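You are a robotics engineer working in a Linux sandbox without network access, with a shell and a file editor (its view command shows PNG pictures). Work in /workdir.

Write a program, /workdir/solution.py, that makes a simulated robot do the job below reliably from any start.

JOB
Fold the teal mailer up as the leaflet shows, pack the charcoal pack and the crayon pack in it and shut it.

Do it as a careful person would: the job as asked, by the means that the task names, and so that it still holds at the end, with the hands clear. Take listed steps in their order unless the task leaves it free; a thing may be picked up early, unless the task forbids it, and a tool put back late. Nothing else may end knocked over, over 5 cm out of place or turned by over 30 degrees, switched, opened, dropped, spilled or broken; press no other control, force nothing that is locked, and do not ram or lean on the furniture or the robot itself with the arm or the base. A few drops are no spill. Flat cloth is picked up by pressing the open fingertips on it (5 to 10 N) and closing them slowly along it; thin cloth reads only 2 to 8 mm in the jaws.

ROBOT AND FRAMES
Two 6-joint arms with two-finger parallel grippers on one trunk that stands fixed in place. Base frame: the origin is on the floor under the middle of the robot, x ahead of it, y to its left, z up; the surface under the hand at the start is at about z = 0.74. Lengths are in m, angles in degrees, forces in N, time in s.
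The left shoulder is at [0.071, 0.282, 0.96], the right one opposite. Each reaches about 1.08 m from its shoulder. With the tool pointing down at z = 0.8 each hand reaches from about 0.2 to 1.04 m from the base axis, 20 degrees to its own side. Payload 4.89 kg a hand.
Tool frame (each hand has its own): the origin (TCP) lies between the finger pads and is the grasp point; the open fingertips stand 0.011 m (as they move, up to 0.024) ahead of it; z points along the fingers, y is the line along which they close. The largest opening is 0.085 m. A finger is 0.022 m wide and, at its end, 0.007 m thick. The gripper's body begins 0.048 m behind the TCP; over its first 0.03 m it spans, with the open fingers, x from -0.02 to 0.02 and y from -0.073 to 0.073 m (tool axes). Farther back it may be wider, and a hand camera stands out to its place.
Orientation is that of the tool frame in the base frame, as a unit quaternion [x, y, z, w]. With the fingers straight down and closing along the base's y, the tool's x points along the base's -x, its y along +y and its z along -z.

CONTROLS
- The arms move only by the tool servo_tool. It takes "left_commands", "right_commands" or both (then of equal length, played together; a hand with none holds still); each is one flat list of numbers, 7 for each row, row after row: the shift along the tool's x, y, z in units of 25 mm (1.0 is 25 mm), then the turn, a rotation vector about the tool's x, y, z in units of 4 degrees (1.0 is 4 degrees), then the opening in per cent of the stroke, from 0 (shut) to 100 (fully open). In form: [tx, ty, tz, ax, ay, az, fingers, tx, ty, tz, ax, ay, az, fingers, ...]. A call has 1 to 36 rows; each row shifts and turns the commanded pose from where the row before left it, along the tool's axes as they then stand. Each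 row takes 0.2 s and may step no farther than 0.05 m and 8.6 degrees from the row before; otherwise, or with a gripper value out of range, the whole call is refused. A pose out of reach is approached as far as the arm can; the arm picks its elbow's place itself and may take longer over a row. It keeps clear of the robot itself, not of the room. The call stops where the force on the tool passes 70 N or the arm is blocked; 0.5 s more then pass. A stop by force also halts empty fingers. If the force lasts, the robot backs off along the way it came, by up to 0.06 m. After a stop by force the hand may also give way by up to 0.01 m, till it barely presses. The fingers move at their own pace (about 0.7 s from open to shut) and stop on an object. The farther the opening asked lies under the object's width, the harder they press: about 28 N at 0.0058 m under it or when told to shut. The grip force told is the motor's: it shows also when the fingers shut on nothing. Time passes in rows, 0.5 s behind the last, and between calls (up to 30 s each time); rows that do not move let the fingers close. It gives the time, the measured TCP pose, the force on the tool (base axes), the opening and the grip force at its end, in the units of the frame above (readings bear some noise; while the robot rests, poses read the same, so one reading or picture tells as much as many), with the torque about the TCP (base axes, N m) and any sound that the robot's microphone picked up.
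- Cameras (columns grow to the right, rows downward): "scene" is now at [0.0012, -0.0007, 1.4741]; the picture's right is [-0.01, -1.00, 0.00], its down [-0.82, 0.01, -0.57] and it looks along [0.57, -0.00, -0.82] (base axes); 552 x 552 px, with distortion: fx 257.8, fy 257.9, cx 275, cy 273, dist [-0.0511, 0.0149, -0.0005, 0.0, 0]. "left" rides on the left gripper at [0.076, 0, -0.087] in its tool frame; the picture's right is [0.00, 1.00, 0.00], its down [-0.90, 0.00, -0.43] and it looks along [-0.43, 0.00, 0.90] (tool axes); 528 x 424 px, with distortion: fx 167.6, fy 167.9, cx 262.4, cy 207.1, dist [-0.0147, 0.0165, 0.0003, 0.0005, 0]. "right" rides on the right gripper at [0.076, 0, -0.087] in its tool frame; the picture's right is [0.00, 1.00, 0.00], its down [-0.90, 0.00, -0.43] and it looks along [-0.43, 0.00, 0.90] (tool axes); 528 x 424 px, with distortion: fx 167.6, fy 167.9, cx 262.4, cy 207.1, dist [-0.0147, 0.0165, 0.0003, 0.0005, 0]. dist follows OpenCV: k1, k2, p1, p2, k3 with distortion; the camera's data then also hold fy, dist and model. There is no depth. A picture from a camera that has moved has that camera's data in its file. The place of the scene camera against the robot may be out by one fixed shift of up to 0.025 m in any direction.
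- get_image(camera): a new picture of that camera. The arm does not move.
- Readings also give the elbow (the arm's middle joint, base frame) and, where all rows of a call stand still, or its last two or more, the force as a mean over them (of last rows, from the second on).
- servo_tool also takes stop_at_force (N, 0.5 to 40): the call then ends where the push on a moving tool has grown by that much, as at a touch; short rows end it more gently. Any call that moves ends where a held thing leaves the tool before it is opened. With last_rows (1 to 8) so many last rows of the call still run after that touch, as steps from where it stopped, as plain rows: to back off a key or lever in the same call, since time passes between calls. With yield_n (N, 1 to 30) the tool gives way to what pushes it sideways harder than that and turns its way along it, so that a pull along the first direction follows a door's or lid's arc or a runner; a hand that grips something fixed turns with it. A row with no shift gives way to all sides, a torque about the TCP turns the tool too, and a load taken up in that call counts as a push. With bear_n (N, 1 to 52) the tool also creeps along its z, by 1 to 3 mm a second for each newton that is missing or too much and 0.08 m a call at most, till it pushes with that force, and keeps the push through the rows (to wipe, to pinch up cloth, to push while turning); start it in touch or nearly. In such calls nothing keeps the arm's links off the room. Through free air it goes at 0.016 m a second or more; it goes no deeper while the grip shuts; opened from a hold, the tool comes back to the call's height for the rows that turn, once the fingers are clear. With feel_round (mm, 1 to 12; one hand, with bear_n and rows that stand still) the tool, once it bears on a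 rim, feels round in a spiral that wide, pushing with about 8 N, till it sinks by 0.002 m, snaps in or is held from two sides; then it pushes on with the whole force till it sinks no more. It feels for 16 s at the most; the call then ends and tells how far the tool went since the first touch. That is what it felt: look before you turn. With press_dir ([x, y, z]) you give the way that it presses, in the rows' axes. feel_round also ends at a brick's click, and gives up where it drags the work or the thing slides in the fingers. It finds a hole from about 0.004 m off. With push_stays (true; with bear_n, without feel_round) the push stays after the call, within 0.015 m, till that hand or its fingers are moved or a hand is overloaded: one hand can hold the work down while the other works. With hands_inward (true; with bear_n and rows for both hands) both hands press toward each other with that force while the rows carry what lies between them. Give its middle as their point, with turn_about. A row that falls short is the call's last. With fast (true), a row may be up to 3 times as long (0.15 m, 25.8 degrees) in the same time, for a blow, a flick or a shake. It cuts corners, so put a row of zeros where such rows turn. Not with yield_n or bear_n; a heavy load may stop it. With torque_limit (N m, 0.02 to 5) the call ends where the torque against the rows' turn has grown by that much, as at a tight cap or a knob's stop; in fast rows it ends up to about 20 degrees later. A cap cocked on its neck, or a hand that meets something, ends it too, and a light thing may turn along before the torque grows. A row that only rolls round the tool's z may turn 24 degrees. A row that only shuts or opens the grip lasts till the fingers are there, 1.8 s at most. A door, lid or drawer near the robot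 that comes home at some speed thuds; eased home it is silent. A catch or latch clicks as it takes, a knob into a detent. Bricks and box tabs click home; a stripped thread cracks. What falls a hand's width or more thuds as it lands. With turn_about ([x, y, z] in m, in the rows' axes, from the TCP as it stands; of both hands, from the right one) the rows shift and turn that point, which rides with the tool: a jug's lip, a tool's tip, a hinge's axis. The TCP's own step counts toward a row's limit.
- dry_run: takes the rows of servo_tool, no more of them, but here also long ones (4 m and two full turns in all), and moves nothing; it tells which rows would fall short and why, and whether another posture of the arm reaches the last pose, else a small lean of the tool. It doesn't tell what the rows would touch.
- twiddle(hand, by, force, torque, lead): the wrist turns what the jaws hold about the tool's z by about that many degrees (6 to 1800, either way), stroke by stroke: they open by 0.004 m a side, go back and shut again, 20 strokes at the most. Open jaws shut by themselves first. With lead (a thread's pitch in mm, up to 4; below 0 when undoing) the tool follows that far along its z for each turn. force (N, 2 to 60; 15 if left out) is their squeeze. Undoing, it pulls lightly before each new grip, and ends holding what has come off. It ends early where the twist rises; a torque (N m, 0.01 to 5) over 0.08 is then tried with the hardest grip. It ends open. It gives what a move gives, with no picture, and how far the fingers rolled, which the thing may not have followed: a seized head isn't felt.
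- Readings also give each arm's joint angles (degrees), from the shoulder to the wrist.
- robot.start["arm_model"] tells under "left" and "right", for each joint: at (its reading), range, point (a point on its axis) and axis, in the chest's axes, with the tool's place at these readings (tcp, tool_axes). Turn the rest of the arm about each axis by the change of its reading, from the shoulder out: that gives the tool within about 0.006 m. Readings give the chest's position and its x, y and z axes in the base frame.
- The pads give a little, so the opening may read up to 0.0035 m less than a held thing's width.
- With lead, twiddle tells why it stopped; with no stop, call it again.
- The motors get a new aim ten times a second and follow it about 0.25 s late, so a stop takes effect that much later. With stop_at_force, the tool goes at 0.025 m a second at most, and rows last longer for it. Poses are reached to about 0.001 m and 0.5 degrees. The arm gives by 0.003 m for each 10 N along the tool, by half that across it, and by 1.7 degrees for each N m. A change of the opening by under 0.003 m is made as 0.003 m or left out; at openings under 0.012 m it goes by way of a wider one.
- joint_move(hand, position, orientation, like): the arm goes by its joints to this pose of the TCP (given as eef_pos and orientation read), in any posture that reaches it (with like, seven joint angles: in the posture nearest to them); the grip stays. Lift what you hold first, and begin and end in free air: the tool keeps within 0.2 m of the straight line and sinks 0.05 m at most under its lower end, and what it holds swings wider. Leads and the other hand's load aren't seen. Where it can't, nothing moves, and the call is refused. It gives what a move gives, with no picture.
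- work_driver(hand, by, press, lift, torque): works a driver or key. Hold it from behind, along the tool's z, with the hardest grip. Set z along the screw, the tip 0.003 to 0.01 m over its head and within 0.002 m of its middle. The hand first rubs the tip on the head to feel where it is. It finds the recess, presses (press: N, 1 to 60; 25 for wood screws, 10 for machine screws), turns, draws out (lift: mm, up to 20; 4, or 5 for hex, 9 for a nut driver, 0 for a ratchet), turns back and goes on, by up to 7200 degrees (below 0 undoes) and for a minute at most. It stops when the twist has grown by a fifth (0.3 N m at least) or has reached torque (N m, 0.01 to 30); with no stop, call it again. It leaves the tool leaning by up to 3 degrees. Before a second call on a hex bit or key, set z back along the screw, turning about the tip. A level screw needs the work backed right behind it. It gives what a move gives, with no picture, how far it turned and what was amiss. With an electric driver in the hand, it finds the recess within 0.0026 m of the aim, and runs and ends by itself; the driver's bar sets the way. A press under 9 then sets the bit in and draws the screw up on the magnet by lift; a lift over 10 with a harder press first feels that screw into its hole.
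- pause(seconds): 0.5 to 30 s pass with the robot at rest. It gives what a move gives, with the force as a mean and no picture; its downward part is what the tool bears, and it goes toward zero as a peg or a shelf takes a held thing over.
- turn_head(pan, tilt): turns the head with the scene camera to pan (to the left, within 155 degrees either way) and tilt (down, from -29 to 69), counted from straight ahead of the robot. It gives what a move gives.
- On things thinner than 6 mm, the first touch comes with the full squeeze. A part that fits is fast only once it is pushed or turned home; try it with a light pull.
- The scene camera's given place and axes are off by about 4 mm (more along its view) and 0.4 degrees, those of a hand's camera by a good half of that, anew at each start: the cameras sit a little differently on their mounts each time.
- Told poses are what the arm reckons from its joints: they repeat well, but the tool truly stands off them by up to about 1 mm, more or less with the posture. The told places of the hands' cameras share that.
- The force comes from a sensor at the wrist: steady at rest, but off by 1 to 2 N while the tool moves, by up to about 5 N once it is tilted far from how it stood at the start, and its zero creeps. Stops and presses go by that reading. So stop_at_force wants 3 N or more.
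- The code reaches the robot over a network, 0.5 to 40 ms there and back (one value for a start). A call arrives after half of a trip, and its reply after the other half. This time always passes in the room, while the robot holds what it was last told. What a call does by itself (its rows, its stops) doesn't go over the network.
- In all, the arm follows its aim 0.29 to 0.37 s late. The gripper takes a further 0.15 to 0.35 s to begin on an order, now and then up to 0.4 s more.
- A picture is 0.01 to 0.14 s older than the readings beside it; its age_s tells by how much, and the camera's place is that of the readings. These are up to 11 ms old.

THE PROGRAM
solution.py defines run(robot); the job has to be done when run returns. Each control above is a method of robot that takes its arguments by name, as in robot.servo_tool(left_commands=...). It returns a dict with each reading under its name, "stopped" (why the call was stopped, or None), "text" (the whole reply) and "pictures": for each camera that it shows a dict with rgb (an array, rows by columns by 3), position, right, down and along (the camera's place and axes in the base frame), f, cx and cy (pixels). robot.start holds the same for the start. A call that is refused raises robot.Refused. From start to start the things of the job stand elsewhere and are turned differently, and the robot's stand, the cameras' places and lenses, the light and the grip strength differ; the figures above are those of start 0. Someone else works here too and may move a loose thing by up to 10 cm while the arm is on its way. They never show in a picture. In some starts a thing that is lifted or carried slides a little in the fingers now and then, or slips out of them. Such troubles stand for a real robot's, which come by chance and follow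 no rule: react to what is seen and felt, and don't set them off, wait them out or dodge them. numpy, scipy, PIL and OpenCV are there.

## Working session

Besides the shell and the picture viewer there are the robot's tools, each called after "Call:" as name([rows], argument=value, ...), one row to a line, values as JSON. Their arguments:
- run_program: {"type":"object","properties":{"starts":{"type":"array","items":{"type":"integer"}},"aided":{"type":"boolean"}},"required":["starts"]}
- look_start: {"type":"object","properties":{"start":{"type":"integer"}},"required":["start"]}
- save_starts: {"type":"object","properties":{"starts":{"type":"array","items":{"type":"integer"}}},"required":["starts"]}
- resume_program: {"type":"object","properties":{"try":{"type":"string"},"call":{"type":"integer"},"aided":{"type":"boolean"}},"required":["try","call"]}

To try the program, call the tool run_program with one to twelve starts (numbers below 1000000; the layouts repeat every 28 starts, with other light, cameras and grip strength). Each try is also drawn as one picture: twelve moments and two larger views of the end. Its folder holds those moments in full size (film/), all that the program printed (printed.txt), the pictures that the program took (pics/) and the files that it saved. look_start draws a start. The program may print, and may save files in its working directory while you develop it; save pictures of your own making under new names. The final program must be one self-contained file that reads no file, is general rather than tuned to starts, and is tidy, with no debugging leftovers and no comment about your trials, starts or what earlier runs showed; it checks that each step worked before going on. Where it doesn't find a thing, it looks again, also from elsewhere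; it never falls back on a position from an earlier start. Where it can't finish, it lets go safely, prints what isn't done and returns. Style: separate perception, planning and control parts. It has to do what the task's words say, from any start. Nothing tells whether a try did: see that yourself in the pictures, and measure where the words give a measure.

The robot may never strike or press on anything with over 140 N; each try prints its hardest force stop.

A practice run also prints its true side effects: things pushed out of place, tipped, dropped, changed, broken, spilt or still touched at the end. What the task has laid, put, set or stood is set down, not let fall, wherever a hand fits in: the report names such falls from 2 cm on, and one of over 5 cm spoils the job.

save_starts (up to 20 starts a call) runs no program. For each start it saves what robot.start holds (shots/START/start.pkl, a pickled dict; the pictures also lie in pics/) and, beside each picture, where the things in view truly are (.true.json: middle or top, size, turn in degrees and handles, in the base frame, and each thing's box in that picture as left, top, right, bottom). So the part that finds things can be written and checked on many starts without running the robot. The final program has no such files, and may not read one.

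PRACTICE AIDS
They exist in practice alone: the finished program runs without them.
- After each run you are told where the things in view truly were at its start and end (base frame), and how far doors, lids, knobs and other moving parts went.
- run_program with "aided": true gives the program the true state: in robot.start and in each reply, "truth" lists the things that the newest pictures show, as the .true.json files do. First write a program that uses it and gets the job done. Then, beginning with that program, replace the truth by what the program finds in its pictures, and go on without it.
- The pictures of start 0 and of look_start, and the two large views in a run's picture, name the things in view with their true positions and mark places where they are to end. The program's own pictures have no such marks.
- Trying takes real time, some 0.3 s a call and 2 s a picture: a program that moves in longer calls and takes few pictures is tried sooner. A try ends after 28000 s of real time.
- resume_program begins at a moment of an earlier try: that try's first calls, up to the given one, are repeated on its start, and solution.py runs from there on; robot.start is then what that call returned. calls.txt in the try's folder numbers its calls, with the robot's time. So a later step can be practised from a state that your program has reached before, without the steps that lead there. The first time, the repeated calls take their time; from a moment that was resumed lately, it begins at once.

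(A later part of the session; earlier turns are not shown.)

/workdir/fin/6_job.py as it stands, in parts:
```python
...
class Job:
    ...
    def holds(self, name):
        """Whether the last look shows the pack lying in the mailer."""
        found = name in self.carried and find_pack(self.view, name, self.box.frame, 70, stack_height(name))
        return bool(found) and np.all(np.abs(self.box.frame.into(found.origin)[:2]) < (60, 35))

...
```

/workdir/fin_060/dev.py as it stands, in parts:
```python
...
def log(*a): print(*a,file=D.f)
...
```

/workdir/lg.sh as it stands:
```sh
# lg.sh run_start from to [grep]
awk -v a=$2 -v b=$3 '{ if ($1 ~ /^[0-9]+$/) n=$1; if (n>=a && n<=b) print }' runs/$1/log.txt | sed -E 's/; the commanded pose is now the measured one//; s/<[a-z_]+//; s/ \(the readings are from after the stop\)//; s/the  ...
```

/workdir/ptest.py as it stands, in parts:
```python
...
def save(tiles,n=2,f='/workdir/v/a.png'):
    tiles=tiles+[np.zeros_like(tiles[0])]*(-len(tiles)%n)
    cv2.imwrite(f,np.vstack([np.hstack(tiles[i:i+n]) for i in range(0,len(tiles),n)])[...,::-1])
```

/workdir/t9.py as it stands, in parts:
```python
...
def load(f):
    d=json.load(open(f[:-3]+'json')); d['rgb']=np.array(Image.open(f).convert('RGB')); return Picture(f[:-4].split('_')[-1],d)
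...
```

```bash
cd /workdir; n=$(grep -m1 "make_side\|straighten\|roll_side" runs/063_start1010/log.txt | cut -d' ' -f1); ./lg.sh 063_start1010 $((n-3)) 400 | cut -c1-150
```

```text
134 withdraw:2 R[169 57 218]F1w0 |[-0.8 -0.2 0.3] 
135 look:3 R[170 56 219]F1w0 |[-0.8 -0.2 0.3] 
 SEE 136 right [230 7] RFE=84 err[0.8 0.5 -0.1] 
137 straighten_back_wall:3 R[62 145 168]F3w0 |[-0.9 -0.7 -0.1] 
138 straighten_back_wall:4 R[62 100 182]F3w0 BW=87 |[-0.4 -0.8 -0.3] 
139 straighten_back_wall:4 R[62 145 167]F3w0 |[-0.4 -0.8 -0.3] 
140 straighten_back_wall:5 R[212 145 227]F3w0 |[-0.4 -0.7 -0.2] 
141 look:3 R[169 56 219]F1w0 |[-0.2 -0.7 -0.1] 
 SEE 142 right [205 14] err[0.7 0.8 -0.1] 
143 roll_side:4 L[-30 -55 50]F1w3 R[260 -9 12]F1w0 BW=83 FW=82 |[-3.7 -1.6 0.] tilt8 
144 roll_side:5 R[220 -8 10]F13w0 FW=88 RIW=9 ROW=5 RWT=7 |[-14.7 -2. 0.5] tilt5 
145 roll_side:6 L[-26 -53 36]F27w3 R[225 -7 22]F17w0 FW=90 RIW=18 ROW=1 RWT=12 |[-3.5 1.2 0.1] tilt1 
146 roll_side:7 L[-26 -53 37]F22w3 |[-3.5 0.2 0.1] tilt1 
147 roll_side:13 R[106 -13 112]F2w0 RFE=88 RIW=46 ROW=69 |[4.7 0. -0.7] 
148 roll_side:14 R[86 3 60]F6w56 RBE=89 RIW=14 ROW=90 RWT=-3 |[4.5 1. -0.7] stopped in row 32 (right hand): LIMIT at 77 N 
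149 back_off:5 R[84 3 108]F1w68 RBE=87 RIW=26 ROW=75 RWT=2 |[4.4 1.3 -0.6] 
150 withdraw:2 R[173 57 215]F1w0 BW=80 RFE=85 ROW=42 |[4.5 1.2 -0.5] 
151 look:3 R[169 56 219]F1w0 |[4.7 1.2 -0.4] 
 SEE 152 right [179 10] ROW=49 RWT=6 RIW=6 err[0.4 1. -0.1] ROW+7
153 straighten_back_wall:3 R[61 129 176]F2w0 |[-0.8 -1. -0.] 
154 straighten_back_wall:4 R[62 119 179]F2w0 BW=85 |[-0.5 -1. 0.1] 
155 straighten_back_wall:4 R[62 128 176]F3w0 |[-0.5 -1. 0.1] 
156 straighten_back_wall:5 R[212 129 236]F2w0 BW=83 |[-0.4 -1. 0.1] 
157 look:3 R[170 57 220]F1w0 |[-0.4 -1. 0.1] 
 SEE 158 right [185 11] err[0.5 0.9 -0.2] 
159 roll_side:12 R[192 -9 82]F1w0 |[-0.3 -0.9 0.2] 
160 roll_side:13 R[91 1 119]F2w0 BW=80 RFE=89 RIW=33 ROW=81 RWT=5 |[-0.7 -0.9 0.] 
161 roll_side:14 R[99 1 13]F4w13 RBE=90 RIW=122 ROW=90 RWT=53 |[0.3 -0.6 -0.2] tilt1 
162 make_side:11 R[99 24 25]F5w16 RWT=51 |[-0.1 -0. -0.1] 
163 make_side:16 R[100 25 24]F14w9 RWT=58 |[-0.3 -0.1 0.4] 
164 make_side:20 R[100 25 24]F50w9 RIW=118 RWT=62 |[-0.5 -0.7 0.4] 
165 make_side:21 R[100 25 16]F5w18 RIW=114 |[-0.7 1.1 0.7] 
166 make_side:16 R[100 24 21]F9w9 RIW=120 RWT=59 |[-0.7 -0.7 -0.2] 
167 make_side:20 R[100 24 20]F49w9 RIW=117 RWT=63 |[-0.7 -0.9 0.2] 
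168 make_side:21 R[100 24 17]F3w18 RIW=112 |[-0.7 0.1 0.7] 
169 make_side:24 R[100 -10 94]F2w30 RBE=87 RFE=86 RIW=70 ROW=51 RWT=35 |[-0.3 -1.1 -0.1] 
170 withdraw:2 R[170 56 218]F1w0 |[-0.5 -0.9 0.2] 
171 look:3 R[170 56 218]F0w0 |[-0.7 -0.9 0.] 
 SEE 172 right [147 2] ROW=53 RWT=23 RIW=70 err[0.7 0.7 0.1] 
173 straighten_back_wall:3 R[62 130 174]F3w0 |[-0.7 -0.7 -0.1] 
174 straighten_back_wall:4 R[62 106 180]F3w0 BW=85 |[-0.3 -0.7 0.1] 
175 straighten_back_wall:4 R[63 131 174]F3w0 |[-0.3 -0.7 0.1] 
176 straighten_back_wall:5 R[212 130 233]F2w0 BW=83 |[-0.3 -0.7 0.1] 
177 look:3 R[170 57 218]F1w0 |[-0.7 -0.7 -0.1] 
 SEE 178 right [140 4] err[0.8 0.9 -0.1] 
179 roll_side:12 R[110 0 49]F1w85 BW=80 |[-0.4 -0.9 0.2] 
180 roll_side:13 R[68 0 71]F2w85 RFE=89 ROW=87 |[-1. -0.9 0.2] 
181 roll_side:14 R[99 0 12]F1w13 RBE=90 RIW=122 ROW=90 RWT=54 |[0.2 -0.7 -0.1] tilt1 
182 make_side:11 R[100 24 24]F5w16 RWT=52 |[-0.2 -0.7 -0.] 
183 make_side:16 R[100 24 23]F14w9 RWT=58 |[-0.4 -0.9 0.2] 
184 make_side:20 R[100 24 22]F51w9 RIW=117 RWT=63 |[-0.6 -0.9 0.2] 
185 make_side:21 R[100 24 16]F5w18 RIW=111 RWT=65 |[-0.8 0.1 0.7] 
186 make_side:16 R[100 24 19]F5w9 RIW=118 RWT=62 |[-0.4 0.1 0.2] tilt1 
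187 make_side:20 R[100 24 18]F49w9 RIW=114 RWT=66 |[-0.8 -0.7 0.5] 
188 make_side:21 R[100 24 18]F4w18 RIW=108 |[-0.6 -0.1 0.4] 
189 make_side:24 R[101 -10 89]F2w30 RBE=87 RFE=86 RIW=70 ROW=52 RWT=36 |[-0.4 -0.9 0.2] 
190 withdraw:2 R[170 56 219]F1w0 |[-0.4 -0.7 -0.] 
191 look:3 R[170 56 220]F2w0 |[-0.4 -0.9 0.2] 
 SEE 192 right [152 3] ROW=52 RWT=27 RIW=85 err[0.8 1. -0.1] RIW+14 BAD
193 straighten_back_wall:3 R[61 125 177]F2w0 |[-1. -1. 0.1] 
194 straighten_back_wall:4 R[62 116 180]F2w0 BW=85 |[-0.9 -1. 0.1] 
195 straighten_back_wall:4 R[62 125 177]F2w0 |[-0.9 -1. 0.1] 
196 straighten_back_wall:5 R[212 124 237]F2w0 BW=83 |[-0.8 -1. 0.1] 
197 look:3 R[170 56 219]F1w0 |[-0.8 -1. 0.1] 
 SEE 198 right [132 10] err[0.9 0.8 -0.2] RIW+13 BAD
199 roll_side:12 R[109 0 50]F0w85 BW=81 |[-0.9 -0.8 0.2] 
200 roll_side:13 R[68 0 73]F3w85 RFE=89 ROW=87 |[-1.7 -0.8 0.3] 
201 roll_side:14 R[98 -0 14]F3w13 RBE=90 RIW=121 ROW=90 RWT=54 |[-0.7 -0.6 -0.] 
202 make_side:11 R[99 24 24]F3w16 |[-0.7 -0.6 -0.] 
203 make_side:16 R[99 24 24]F14w9 RWT=58 |[-0.9 -0.8 0.2] 
204 make_side:20 R[99 24 23]F50w9 RIW=117 RWT=63 |[-1.1 -0.8 0.2] 
205 make_side:21 R[100 24 16]F4w18 RIW=111 |[-1.3 0.2 0.8] 
206 make_side:16 R[100 24 22]F11w9 RIW=118 |[-0.7 -0.6 -0.] 
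207 make_side:20 R[99 25 21]F50w9 RIW=113 RWT=67 |[-0.9 -0.8 0.2] 
208 make_side:21 R[101 24 16]F4w18 RIW=110 |[-1.3 0.4 0.5] 
209 make_side:24 R[100 -10 93]F3w30 RBE=87 RFE=86 RIW=70 ROW=52 RWT=37 |[-1.1 -0.8 -0.3] 
210 withdraw:2 R[170 56 218]F1w0 |[-1.3 -0.8 0.1] 
211 look:3 R[170 56 218]F1w0 |[-1.3 -0.8 0.1] 
 SEE 212 right [154 1] ROW=52 RWT=27 RIW=84 err[1. 1. -0.] RIW+14 BAD
213 let_go:2 L[-24 -62 113]F1w36 FW=79 |[-1.1 -1. 0.1] 
214 withdraw:2 L[-169 57 220]F1w0 |[-1.1 -0.6 -0.3] 
215 leave:6 L[-289 56 241]F0w0 R[290 57 239]F2w0 |[-1. -1. 0.1] 
mounts {'scene': array([0.8, -4.7, -1.6, 0.6, 0.2, -0.]), 'left': array([1.8, 1.3, 0.9, 0. , 0.1, 0.]), 'right': array([-0.1, -0.9, -2.6, -0. , -0.1, 
angles {'RFE': 85, 'FW': 79, 'ROW': 51, 'RWT': 37, 'LW': 0, 'RIW': 70, 'LBE': 84, 'LIW': 0, 'LWT': 1, 'LOW': 0, 'RBE': 87, 'LFE': 85, 'L': 2, 'BW': 81
```

```bash
cd /workdir && n=$(grep -m1 "hover_over.*R\[" runs/063_start1015/log.txt | cut -d' ' -f1); ./lg.sh 063_start1015 238 400 | grep -v "look:3\|withdraw" | cut -c1-150 | head -90
```

```text
238 pack:8 R[215 -50 97]F1w45 |[0.6 -0.5 0.3] 
239 back_off:5 R[215 -51 141]F1w57 |[0.6 -0.5 0.3] 
 SEE 242 right [130 27] err[-1.3 -0.1 0.1] 
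 PACK 242 cr right None
243 hover_over:5 R[290 134 110]F1w85 |[1.3 0.1 -0.1] 
 PACK 244 cr right [-1.4 0. 1.]
245 hover_over:10 R[291 134 220]F1w85 |[1.3 0. -0.4] 
246 hover_over:5 R[289 136 110]F1w85 |[1.3 0.1 -0.1] 
 PACK 247 cr right [-1.4 0. 1.]
248 pick_up:4 R[289 136 30]F1w76 |[1.3 0.1 -0.1] 
249 pick_up:5 R[289 135 7]F1w76 |[1.3 0.1 -0.1] 
250 pick_up:6 R[289 135 6]F1w52 |[1.3 0.1 -0.1] 
251 pick_up:7 R[289 135 22]F1w52 |[1.3 0.1 -0.1] cr[694. -283. 765.]t0 
 SEE 253 left [138 25] err[-0.4 0.6 -0.2] 
254 pack:8 R[214 -49 97]F1w52 |[0.4 -0.6 0.2] cr[509. -210. 841.]t0 
255 pack:9 R[-1 1 86]F1w52 |[0.4 -0.7 -0.] cr[561. 5. 829.]t0 
256 pack:10 R[-1 2 37]F5w52 |[0. -0.6 0.2] cr[561. 5. 781.]t23 
257 pack:16 R[-1 2 31]F5w52 |[0. -0.6 0.2] cr[561. 5. 776.]t29 
258 pack:17 R[-0 2 40]F0w56 |[0. -0.4 -0.] 
259 pack:18 R[-0 -48 130]F0w52 |[0. -0.6 0.2] cr[511. 4. 860.]t31 
 SEE 262 right [133 23] err[-1.5 -0. 0.5] 
 PACK 262 cr right None
263 hover_over:5 R[289 135 110]F1w85 |[1.5 0. -0.5] cr[813. -300. 748.]t180 thud 
 PACK 264 cr right [-1.4 0.3 1.]
265 hover_over:10 R[289 136 220]F1w85 |[1.6 -0.2 -0.5] 
266 hover_over:5 R[307 255 110]F1w85 |[1.6 -0.2 -0.5] 
 PACK 267 cr right [-0.5 0.8 1.]
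268 pick_up:4 R[307 254 30]F1w76 |[1.6 -0.2 -0.5] 
269 pick_up:5 R[307 254 7]F1w76 |[1.6 -0.2 -0.5] 
270 pick_up:6 R[307 254 6]F1w52 |[1.6 -0.2 -0.5] 
271 pick_up:7 R[307 254 21]F1w52 |[1.6 -0.2 -0.5] cr[814. -300. 765.]t180 
 SEE 273 left [140 20] err[-0.8 0.9 0.2] 
274 pack:8 R[215 -50 97]F1w52 |[0.7 -0.7 -0.1] cr[510. -209. 840.]t180 
275 pack:9 R[0 -0 85]F1w52 |[0.7 -0.8 -0.1] cr[560. 5. 828.]t180 
276 pack:10 R[0 1 36]F5w52 |[-0.3 -0.2 -0.1] cr[560. 5. 781.]t157 
277 pack:16 R[0 0 30]F5w52 |[-0.3 -0.2 -0.1] cr[560. 5. 776.]t151 
278 pack:17 R[0 -0 39]F1w56 |[-0.3 -0.2 -0.1] 
279 pack:18 R[-0 -50 128]F1w52 |[-0.3 0. 0.1] cr[510. 5. 860.]t149 
 SEE 282 right [132 18] err[-1.5 0.1 0.4] 
 PACK 282 cr right None
283 hover_over:5 R[308 254 109]F1w85 |[1.5 0.2 -0.1] cr[797. -201. 748.]t180 thud 
 PACK 284 cr right [-0.6 -0.8 0.]
285 hover_over:10 R[308 254 219]F1w85 |[1.5 0.2 -0.1] 
286 hover_over:5 R[208 237 109]F1w85 |[1.6 0.3 -0.1] 
 PACK 287 cr right [-1.4 -0.2 0.]
288 pick_up:4 R[208 238 29]F1w76 |[1.5 -0.1 -0.4] 
289 pick_up:5 R[208 238 6]F2w76 |[1.5 -0.1 -0.4] 
290 pick_up:6 R[208 238 6]F1w52 |[1.5 -0.1 -0.4] 
291 pick_up:7 R[209 238 21]F1w52 |[1.5 -0.1 -0.4] cr[797. -201. 763.]t180 
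 SEE 293 left [140 19] err[-0.6 0.5 0.1] 
294 pack:8 R[215 -49 96]F1w52 |[0.5 -0.5 -0.1] cr[510. -209. 839.]t180 
295 pack:9 R[-0 1 85]F1w52 |[0.6 -0.2 0.2] cr[560. 6. 828.]t180 
296 pack:10 R[-1 1 36]F5w52 |[-0.3 -0.2 0.2] cr[561. 6. 779.]t155 
297 pack:16 R[-1 1 30]F4w52 |[-0.3 -0.2 0.2] cr[561. 7. 774.]t149 
298 pack:17 R[-0 1 39]F1w56 |[-0.3 -0.2 0.2] 
299 pack:18 R[-0 -50 129]F1w52 |[-0.5 -0.2 0.2] cr[510. 7. 862.]t148 
 SEE 302 right [132 31] err[-1.5 0.1 0.1] 
 PACK 302 cr right None
303 hover_over:5 R[209 238 110]F1w85 |[1.3 -0. -0.] cr[804. -168. 748.]t180 thud 
 PACK 304 cr right [-1. -1. 1.]
305 hover_over:10 R[209 238 219]F1w85 |[1.2 -0.1 -0.1] 
306 hover_over:5 R[175 245 110]F1w85 |[1.5 -0.1 -0.1] 
 PACK 307 cr right [-1. -2. 1.]
308 pick_up:4 R[174 245 30]F1w76 |[1.5 -0.1 -0.1] 
309 pick_up:5 R[174 245 7]F2w76 |[1.5 -0.1 -0.1] 
310 pick_up:6 R[174 246 6]F0w52 |[1.5 -0.1 -0.1] 
311 pick_up:7 R[174 245 21]F1w52 |[1.5 -0.1 -0.1] cr[804. -166. 764.]t180 
 SEE 313 left [140 19] err[-0.5 0.7 -0.2] 
314 pack:8 R[217 -50 97]F0w52 |[0.5 -0.7 0.2] cr[510. -211. 839.]t180 
315 pack:9 R[2 -1 87]F1w52 |[0.4 -0.7 0.2] cr[560. 4. 829.]t180 
316 pack:10 R[2 -1 37]F4w52 |[-0.4 -0.5 -0.2] cr[560. 4. 781.]t159 
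317 pack:16 R[2 -1 32]F5w52 |[-0.4 -0.5 -0.2] cr[560. 4. 775.]t153 
318 pack:17 R[2 -1 41]F1w56 |[-0.4 -0.5 -0.2] 
319 pack:18 R[2 -1 60]F1w20 |[-3.8 1.5 0.4] ch[559. 63. 786.]t34 cr[571. 4. 772.]t151 stopped in row 5 (right hand): the held thing left the tool 
320 pack:18 R[0 -50 130]F1w20 |[-3.8 1.3 0.2] 
 SEE 323 right [132 26] err[-1.4 -0.2 0.1] 
 PACK 323 cr right [-7.4 -0.9 -1.6]
324 shut_lid:3 L[-109 -15 103]F1w0 |[1.4 -0.1 -0.4] 
325 shut_lid:4 L[-109 -15 90]F1w0 |[1.4 -0.1 -0.4] 
326 shut_lid:4 L[-109 -15 69]F1w0 |[1.4 -0.1 -0.4] ch[560. 53. 783.]t30 
327 shut_lid:4 L[-108 -15 62]F27w0 |[1.4 -0.1 -0.4] 
328 shut_lid:4 L[-109 -15 62]F24w0 |[1.4 -0.1 -0.4] 
329 shut_lid:5 R[-29 82 235]F1w85 |[1.4 -0.1 -0.4] 
330 shut_lid:7 R[-30 82 140]F2w85 |[1.4 -0.1 -0.4] 
331 shut_lid:8 R[-31 -15 126]F3w46 LW=138 L=36 T=89 |[1.9 -0.3 -0.6] 
332 shut_lid:8 R[-31 -28 88]F11w38 LW=154 L=62 T=113 |[1.9 -0.3 -0.6] 
333 shut_lid:11 R[-31 -62 55]F9w72 LW=132 L=92 RW=92 T=88 |[3.6 -7.1 -4.2] ch[542. 37. 751.]t0 cr[554. -30. 768.]t172 
334 shut_lid:14 R[-32 -62 154]F1w70 LW=100 L=79 T=99 |[3.6 -7.1 -4.2] 
335 shut_lid:15 L[-108 -17 120]F1w0 |[3.6 -7.1 -4.2] 
336 shut_lid:16 L[-168 55 218]F1w0 R[170 55 219]F0w0 |[3.3 -7.2 -4.3] 
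```

```bash
cd /workdir && for f in runs/06[03]_start*/log.txt runs/057_start*/log.txt; do echo -n "$(echo $f | cut -d/ -f2): "; grep -E "roll_side:(4|5|6|13|14) " $f | head -5 | sed -E 's/^[0-9]+ [0-9]+s roll_side:([0-9]+)<make_side/:\1/; s/L\[[^]]*\]F[0-9]+w3//; s/R\[ ?([-0-9]+) +[-0-9]+ +([-0-9]+) ?\](F[0-9]+)w[0-9]+/\1,\2\3/; s/(BW|FW|RFE|RBE)=[0-9]+//g; s/\|\[ *([-0-9.]+)[^]]*\]/|\1/; s/stopped.*/STOP/; s/R(IW|OW|WT)=/\1/g; s/ +/ /g' | tr '\n' ' '; echo; done | cut -c1-260
```

```text
060_start13: 
060_start14: 
060_start16: 
060_start17: 
060_start18: 
060_start20: 
060_start22: 
060_start26: 
060_start27: 
060_start6: 
063_start1007: 
063_start1010: 
063_start1012: 
063_start1013: 
063_start1014: 
063_start1015: 
063_start1016: 
063_start1017: 
063_start1018: 
063_start1019: 
057_start10: 
057_start11: 
057_start2: 
057_start4: 
057_start5: 
057_start6: 
057_start7: 
057_start8: 
```

```bash
cd /workdir && ./lg.sh 063_start1015 205 238 | grep -v "look:3\|withdraw" | cut -c1-170; grep -E "roll_side:4" runs/063_start1012/log.txt | head -1;  python3 - <<'E'
import pickle
from PIL import Image, ImageDraw
S=pickle.load(open('runs/063_start1015/shots.pkl','rb'))
S=[r for r in S if r['n']>=222 and 'look' in r['where']]
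print([r['n'] for r in S])
S=S[:3]+S[-2:]
W=Image.new('RGB',(5*298,240))
for k,r in enumerate(S):
    x=230 if r['cam']=='right' else 0
    im=Image.fromarray(r['pic']['rgb']).crop((x,20,x+298,260))
    ImageDraw.Draw(im).text((4,4),f"{r['n']} {r['cam']}",fill='yellow')
    W.paste(im,(k*298,0))
W.save('check_063.png')
E
```

```text
205 fold_tuck:12 R[169 30 240]F1w30 |[1.4 -0.1 -0.1] 
 SEE 207 right [112 17] L=-33 T=74 err[-1.2 0.3 0.2] 
208 let_go:2 L[-23 -59 110]F0w36 |[1.4 -0.3 -0.2] 
 SEE 211 right [137 17] err[-0.9 0.2 0.2] 
212 hover_over:5 L[-232 206 111]F0w85 |[0.8 -0.5 0.2] 
 PACK 213 ch left [-2.4 2. -1.]
214 pick_up:4 L[-235 206 31]F0w76 |[0.9 -0.2 -0.2] ch[726. 297. 748.]t0 
215 pick_up:5 L[-235 206 8]F1w76 |[0.9 -0.2 -0.2] 
216 pick_up:6 L[-235 206 7]F1w46 |[0.9 -0.2 -0.2] ch[729. 299. 749.]t0 
217 pick_up:7 L[-235 206 22]F1w46 |[0.9 -0.2 -0.2] ch[729. 299. 764.]t0 
 SEE 219 right [136 19] err[-1.4 0.4 0.2] 
220 pack:8 L[-215 -50 97]F1w46 |[1.4 -0.4 -0.2] ch[491. 276. 838.]t1 
221 pack:9 L[0 -1 86]F0w46 |[1.7 -0.5 -0.2] ch[548. 63. 827.]t1 
222 pack:10 L[-0 -1 26]F1w45 |[-0.1 2.6 -2.] ch[554. 59. 793.]t28 
223 pack:16 L[0 -1 20]F1w45 |[-0.1 2.6 -2.] ch[554. 58. 790.]t30 
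224 pack:17 L[-0 -1 31]F1w49 |[-0.1 2.6 -2.] ch[554. 57. 786.]t33 
225 pack:18 L[-1 -51 130]F1w20 |[-0.2 2.6 -2.4] 
 SEE 228 left [141 14] err[-0.5 0.8 -0.2] 
 PACK 228 ch left [-4. 5.9 -6.2]
229 hover_over:5 R[290 135 109]F1w85 |[0.5 -0.8 0.2] 
 PACK 230 cr right [-2. -1. 1.]
231 pick_up:4 R[288 134 29]F1w76 |[0.5 -0.8 0.2] 
232 pick_up:5 R[288 134 6]F2w76 |[0.5 -0.8 0.2] 
233 pick_up:6 R[288 134 6]F1w52 |[0.5 -0.8 0.2] 
234 pick_up:7 R[288 133 21]F1w52 |[0.5 -0.8 0.2] cr[692. -283. 764.]t0 
 SEE 236 left [139 19] err[-0.6 0.5 -0.3] 
237 pack:8 R[287 136 30]F1w45 |[0.6 -0.5 0.3] cr[694. -283. 748.]t0 stopped in row 11 (right hand): the held thing left the tool 
238 pack:8 R[215 -50 97]F1w45 |[0.6 -0.5 0.3] 
131 295s roll_side:4<make_side L[-29 -55 52]F2w3 R[261 -10 13]F3w0 BW=84 FW=83 LOW=4 |[-1.2 -2.3 -0.6] tilt8   
[228, 236, 242, 253, 262, 273, 282, 293, 302, 313, 323, 338]
```

View /workdir/check_063.png

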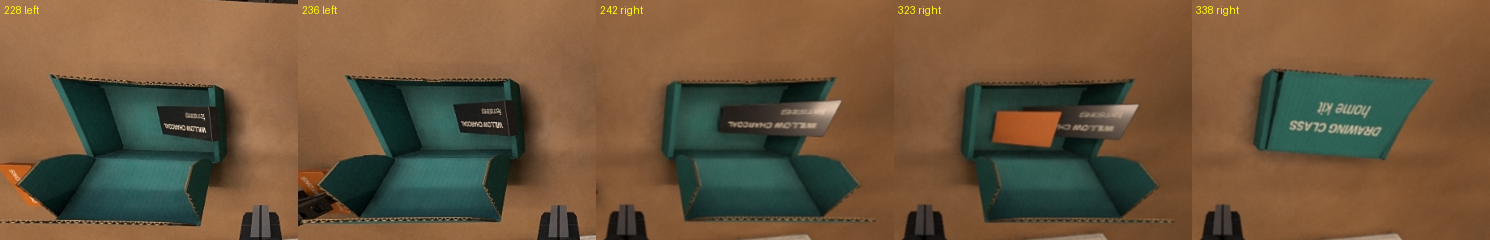

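```bash
cd /workdir
python3 - <<'E'
import glob,re
for f in sorted(glob.glob('runs/06[03]_start*/log.txt')):
    A={}; o=[]
    for l in open(f):
        if not l[0].isdigit(): continue
        A.update({k:int(v) for k,v in re.findall(r' ([A-Z]+)=(-?\d+)',l)})
        m=re.search(r' (roll_side|make_side):(\d+)',l)
        if not m: continue
        k=m.group(1)[0]+m.group(2); F=re.findall(r'F(\d+)w',l); e=re.search(r'\|\[ *(\S+)',l).group(1); t=re.search(r'tilt(\d+)',l)
        if k=='r4': s='R' if not o else 'L'; o.append(f"|{s} t{t and t.group(1)}")
        if k=='r5': o.append(f"u:F{F[-1]},{e},{A.get(s+'OW',0)}/{A.get(s+'WT',0)}/{A.get(s+'IW',0)}")
        if k=='r6': o.append(f"l:F{F[-1]},{e}")
        if k=='r13': o.append(f"up:{A.get(s+'OW',0)}/{A.get(s+'WT',0)}/{A.get(s+'IW',0)},B{A['BW']}")
        if k=='r14': o.append(f"ro:{A.get(s+'WT',0)}")
        if k=='m20': o.append(f"p:{A.get(s+'WT',0)}"+'c'*l.count('click'))
    print(f.split('/')[1].replace('start',''),' '.join(o)[:190])
E
```

```text
060_13 |R t9 u:F2,0.2,0/0/0 l:F1,2.6 up:86/6/6,B83 ro:89 ro:71 p:94cc |L t5 u:F3,5.2,1/0/0 l:F4,2.9 up:84/6/6,B88 ro:98 ro:78 ro:78 p:94
060_14 |R t9 u:F2,-1.4,0/0/0 l:F2,0.6 up:85/6/6,B84 ro:90 ro:90 ro:72 p:90cc |L t5 u:F1,2.7,1/0/0 l:F1,1.5 up:84/6/6,B88 ro:99 ro:73 p:92cc
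060_16 |R t9 u:F2,-0.4,0/0/0 l:F3,1.1 up:86/7/6,B85 ro:94 ro:71 p:94cc |L t6 u:F3,3.9,1/0/0 l:F4,2.1 up:84/7/6,B88 ro:98 ro:70 ro:70 p:94cc
060_17 |R t9 u:F1,-1.7,2/0/0 l:F1,-0.5 up:85/7/6,B83 ro:84 ro:84 ro:71 p:85cc |L t5 u:F2,2.,1/2/0 l:F3,0.5 up:86/7/6,B88 ro:99 ro:74 p:93cc
060_18 |R t9 u:F1,-2.7,0/0/0 l:F1,-1.9 up:84/6/6,B84 ro:89 ro:71 p:85cc |L t5 u:F2,3.7,1/0/0 l:F2,1.7 up:84/6/6,B87 ro:99 ro:71 p:88cc
060_20 |R t8 u:F3,-2.1,0/0/0 l:F3,-1.1 up:85/7/6,B82 ro:89 ro:72 p:90cc |L t6 u:F2,1.5,1/0/0 l:F3,0.3 up:85/6/6,B88 ro:99 ro:72 p:88cc
060_22 |R t10 u:F2,-0.7,0/0/0 l:F2,0.4 up:86/6/6,B82 ro:84 ro:69 ro:69 p:87cc |L t5 u:F1,2.6,1/0/0 l:F2,1.6 up:84/6/6,B88 ro:99 ro:72 p:87cc
060_26 |R t9 u:F2,-3.,0/0/0 l:F1,-1.6 up:84/7/6,B85 ro:92 ro:70 ro:70 p:86cc |L t5 u:F3,3.2,1/0/0 l:F3,1.2 up:84/7/6,B88 ro:99 ro:71 p:85cc
060_27 |R t9 u:F3,-1.4,0/0/0 l:F3,-0.6 up:85/7/6,B83 ro:87 ro:71 p:80cc |L t6 u:F1,1.9,1/0/0 l:F1,1.1 up:85/6/6,B88 ro:99 ro:70 p:77
060_6 |R t8 u:F2,-2.8,0/0/0 l:F2,-0.8 up:85/6/6,B84 ro:91 ro:70 ro:70 p:94cc |L t5 u:F1,3.,1/0/0 l:F3,2. up:84/7/6,B88 ro:98 ro:71 p:94cc
063_1007 |R t8 u:F5,-1.7,0/0/0 l:F5,-0.9 up:85/6/6,B84 ro:89 ro:72 p:83cc |L t5 u:F1,3.6,1/0/0 l:F1,2.4 up:84/6/5,B87 ro:98 ro:73 p:85cc
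063_1010 |R t8 u:F13,-14.7,5/7/9 l:F17,-3.5 up:69/12/46,B83 ro:-3 up:81/5/33,B80 ro:53 p:62 p:63 up:87/35/70,B80 ro:54 p:63 p:66 up:87/36/70,B81 ro:54 p:63 p:67
063_1012 |R t8 u:F3,-1.2,0/0/0 l:F3,-0.8 up:85/7/6,B84 ro:86 ro:72 p:89cc |L t6 u:F1,3.9,1/0/0 l:F1,1.7 up:84/6/6,B88 ro:98 ro:74 p:95cc
063_1013 |R t9 u:F0,-2.5,0/0/0 l:F1,-1.5 up:84/6/6,B84 ro:88 ro:70 ro:70 p:87cc |L t5 u:F3,1.9,1/0/0 l:F3,-1. up:86/6/6,B88 ro:99 ro:78 ro:78 p:86
063_1014 |R t8 u:F3,-1.6,0/0/0 l:F2,-1. up:85/7/6,B85 ro:92 ro:71 p:94cc |L t6 u:F1,2.3,1/0/0 l:F1,1.3 up:85/7/6,B88 ro:99 ro:73 p:94cc
063_1015 |R t9 u:F3,-2.4,0/0/0 l:F2,-0.2 up:85/6/6,B84 ro:90 ro:72 p:94cc |L t5 u:F2,3.7,1/0/0 l:F2,1.1 up:85/6/6,B88 ro:99 ro:72 p:95cc
063_1016 |R t8 u:F2,-0.4,0/0/0 l:F1,0.4 up:85/7/6,B84 ro:92 ro:72 p:94cc |L t5 u:F3,2.6,1/0/0 l:F3,1.4 up:84/7/6,B88 ro:99 ro:72 p:94cc
063_1017 |R t9 u:F3,-1.9,0/0/0 l:F3,-0.7 up:85/7/6,B83 ro:82 ro:71 ro:71 p:84cc |L t5 u:F2,3.5,1/0/0 l:F2,2. up:85/7/6,B87 ro:99 ro:72 p:87cc
063_1018 |R t9 u:F1,-1.2,0/0/0 l:F2,0.2 up:85/7/6,B84 ro:90 ro:70 p:87cc |L t5 u:F4,3.3,1/0/0 l:F3,1.1 up:84/6/6,B87 ro:99 ro:70 p:86cc
063_1019 |R t9 u:F3,-3.,0/0/0 l:F1,-1.2 up:85/7/6,B84 ro:85 ro:71 p:80cc |L t5 u:F3,2.4,1/0/0 l:F3,2.1 up:84/6/6,B88 ro:99 ro:73 p:83cc
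```

```bash
cd /workdir && ls && wc -l fin/*.py && cat fin/0_head.py fin/1_geometry.py fin/2_model.py
```

```text
__pycache__
backup_052.py
backup_055.py
backup_057.py
backup_060.py
backup_061.py
base0.py
base1.py
check_061.png
check_061b.png
check_062.png
check_063.png
cmp.py
data.py
ed.py
exp.py
exp_lid.py
fin
fin_057
fin_060
final.py
kin.py
lg.sh
lib0.py
mk.sh
mock.py
montage.py
pics
ptest.py
runs
shots
solution.py
src
start0
steps.py
t1.py
t2.py
t3.py
t4.py
t5.py
t6.py
t7.py
t8.py
t9.py
v
   19 fin/0_head.py
   50 fin/1_geometry.py
  116 fin/2_model.py
  289 fin/3_perception.py
  622 fin/4_planning.py
  117 fin/5_control.py
  494 fin/6_job.py
   79 fin/dev.py
 1786 total
"""Folds a die-cut mailer, packs the charcoal pack and the crayon pack in it, and shuts it.

Lengths are in mm and angles in degrees. The mailer's frame lies on the table under the middle of its
floor, with X toward its right wall, Y toward its lid and Z up. A crease reads 0 when the card lies flat
and 90 when it is folded.
"""
import re
from types import SimpleNamespace as Plan

import cv2
import numpy as np
from scipy.spatial.transform import Rotation as Rot

HANDS = ('left', 'right')
SIDE = {'left': -1, 'right': 1}
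OTHER = {'left': 'right', 'right': 'left'}
TABLE_TOP = 740.0
SQUARE = -90.0  # the yaw of a mailer whose front wall faces the robot


# ================================================================= geometry

def vec(*values):
    return np.array(values, float)


def unit(vectors):
    return vectors / np.linalg.norm(vectors, axis=-1, keepdims=True)


def turn(axis, degrees):
    return Rot.from_euler(axis, degrees, degrees=True)


def sind(degrees):
    return np.sin(np.radians(degrees))


def cosd(degrees):
    return np.cos(np.radians(degrees))


def wrap(degrees, period=360):
    return (degrees + period / 2) % period - period / 2


UP = vec(0, 0, 1)


class Frame:
    """A level frame on the table top: its origin in the base frame and its yaw."""

    def __init__(self, origin, yaw):
        self.origin, self.yaw = vec(origin[0], origin[1], TABLE_TOP), float(yaw)
        self.rot = turn('z', self.yaw)

    def out(self, points):
        return self.rot.apply(points) + self.origin

    def into(self, points):
        return self.rot.inv().apply(np.asarray(points, float) - self.origin)

    def gap(self, other, radius=100, period=360):
        """Roughly the farthest that a point within the radius lies from its place in the other frame."""
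        return np.linalg.norm(self.origin - other.origin) + radius * np.radians(abs(wrap(self.yaw - other.yaw, period)))


AHEAD = Frame((750, 0), 0)  # the middle of what the arms can reach, round which things are looked for


# ========================================================== the things' shapes

CARD = 3.0
PACKS = {'charcoal pack': vec(130, 45, 17), 'crayon pack': vec(90, 52, 17)}


class Panel:
    """A convex panel of the flat blank, hung on its parent by the crease between its first two corners."""

    def __init__(self, parent, outline):
        self.parent = parent
        self.outline = np.array(outline, float)
        along = unit(np.roll(self.outline, -1, 0) - self.outline)
        self.outward = np.c_[along[:, 1], -along[:, 0]]
        self.outward *= np.sign((self.outline[0] - self.outline.mean(0)) @ self.outward[0])
        self.hinge = vec(*self.outline[0], CARD / 2)
        self.axis = np.cross(vec(*-self.outward[0], 0), UP)

    def finish(self, children):
        """Tells the creases from the cut edges, and lays out the bounding planes and points along the edges."""
        ends = np.roll(self.outline, -1, 0)
        hinges = [child.outline[:2] for child in children] + ([self.outline[:2]] if self.parent else [])
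        crease = np.array([any(np.abs((hinge - corner) @ normal).max() < 0.1 for hinge in hinges)
                           for corner, normal in zip(self.outline, self.outward)])
        bend = 1.0 * crease
        self.normals = np.vstack([np.c_[self.outward, np.zeros(len(ends))], UP, -UP])
        self.limits = np.r_[(self.outline * self.outward).sum(1) + bend, CARD, 0]
        self.teal = np.r_[crease, True, True]
        rim = []
        for a, b, shift in zip(self.outline, ends, self.outward * bend[:, None]):
            count = int(np.linalg.norm(b - a) / 8)
            rim += [(*(a + (b - a) * (k + 1) / (count + 1) + shift), z, *unit(b - a), 0)
                    for k in range(count) for z in (0, CARD)]
        self.rim, self.tangents = np.hsplit(np.array(rim), 2)


def mailer_panels():
    def both_ways(half):
        return [(-half[0][0], half[0][1])] + half + [(-x, y) for x, y in half[:0:-1]]

    panels = {
        'floor': Panel(None, both_ways([(103.3, -54), (103.3, 54)])),
        'front wall': Panel('floor', both_ways([(100, -54), (100, -117)])),
        'back wall': Panel('floor', both_ways([(100, 54), (100, 117)])),
        'lid': Panel('back wall', both_ways([(92, 117), (92, 221.6)])),
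        'tuck': Panel('lid', both_ways([(87.5, 221.6), (87.5, 258), (81, 272), (68, 277.6)])),
    }
    ear = [(100, 58), (100, 115), (125, 113), (149.5, 98.5), (149.5, 58)]
    for hand in HANDS:
        for name, parent, outline in (
                ('front ear', 'front wall', [(x, -y) for x, y in ear]),
                ('back ear', 'back wall', ear),
                ('outer wall', 'floor', [(103.3, -55), (103.3, 55), (166.3, 55), (166.3, -55)]),
                ('wall top', f'{hand} outer wall', [(166.3, -53), (166.3, 53), (173, 53), (173, -53)]),
                ('inner wall', f'{hand} wall top', [(173, -51), (173, 51), (234, 49), (234, -49)]),
                ('wing', 'lid', [(92, 118), (92, 215), (145.4, 195), (145.4, 164), (133, 144.5), (115, 128.5)])):
            panels[f'{hand} {name}'] = Panel(parent, [(SIDE[hand] * x, y) for x, y in outline])
    for name, panel in panels.items():
        panel.finish([child for child in panels.values() if child.parent == name])
    return panels


PANELS = mailer_panels()
BLANK_MIDDLE, BLANK_RADIUS = vec(0, 55, 0), 260.0  # the circle round the flat blank
LOOSE_SIDES = ((0, 0, 0), (52, 35, 72))  # the three creases of a side that lies flat, and of one that has sprung back


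class Mailer:
    """The mailer as it is taken to stand: its frame and the angle of each crease."""

    def __init__(self, frame, angles=()):
        self.frame = frame
        self.angles = {**dict.fromkeys(PANELS, 0.0), **dict(angles)}
        self.placed = {None: (frame.rot.as_matrix(), frame.origin)}
        for name, panel in PANELS.items():
            rot, shift = self.placed[panel.parent]
            fold = cv2.Rodrigues(panel.axis * np.radians(self.angles[name]))[0]
            self.placed[name] = rot @ fold, shift + rot @ (panel.hinge - fold @ panel.hinge)

    def bent(self, angles):
        return Mailer(self.frame, {**self.angles, **angles})

    def moved(self, frame):
        return Mailer(frame, self.angles)

    def out(self, name, points):
        rot, shift = self.placed[name]
        return points @ rot.T + shift

    def faces(self):
        return [self.out(name, np.c_[p.outline, np.full(len(p.outline), CARD / 2)]) for name, p in PANELS.items()]

    def cast(self, eye, targets):
        """For each ray from the eye: the number of the first panel that it meets (or -1), and whether on teal."""
        nearest, met, teal = np.full(len(targets), np.inf), np.full(len(targets), -1), np.zeros(len(targets), bool)
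        for number, (name, panel) in enumerate(PANELS.items()):
            rot, shift = self.placed[name]
            normals = panel.normals @ rot.T
            closing = normals @ (targets - eye).T + 1e-9
            depth = (panel.limits - normals @ (eye - shift))[:, None] / closing
            entries = np.where(closing < 0, depth, -np.inf)
            entry = entries.max(0)
            first = (entry > 0) & (entry < np.minimum(nearest, np.where(closing > 0, depth, np.inf).min(0)))
            nearest[first], met[first], teal[first] = entry[first], number, panel.teal[entries[:, first].argmax(0)]
        return met, teal


def hangs_on(name, crease):
    return name is not None and (name == crease or hangs_on(PANELS[name].parent, crease))


def pack_corners(name, frame, bottom=0.0):
    corners = np.array([(x, y, z) for x in (-0.5, 0.5) for y in (-0.5, 0.5) for z in (0, 1)])
    return frame.out(corners * PACKS[name] + bottom * UP)
```

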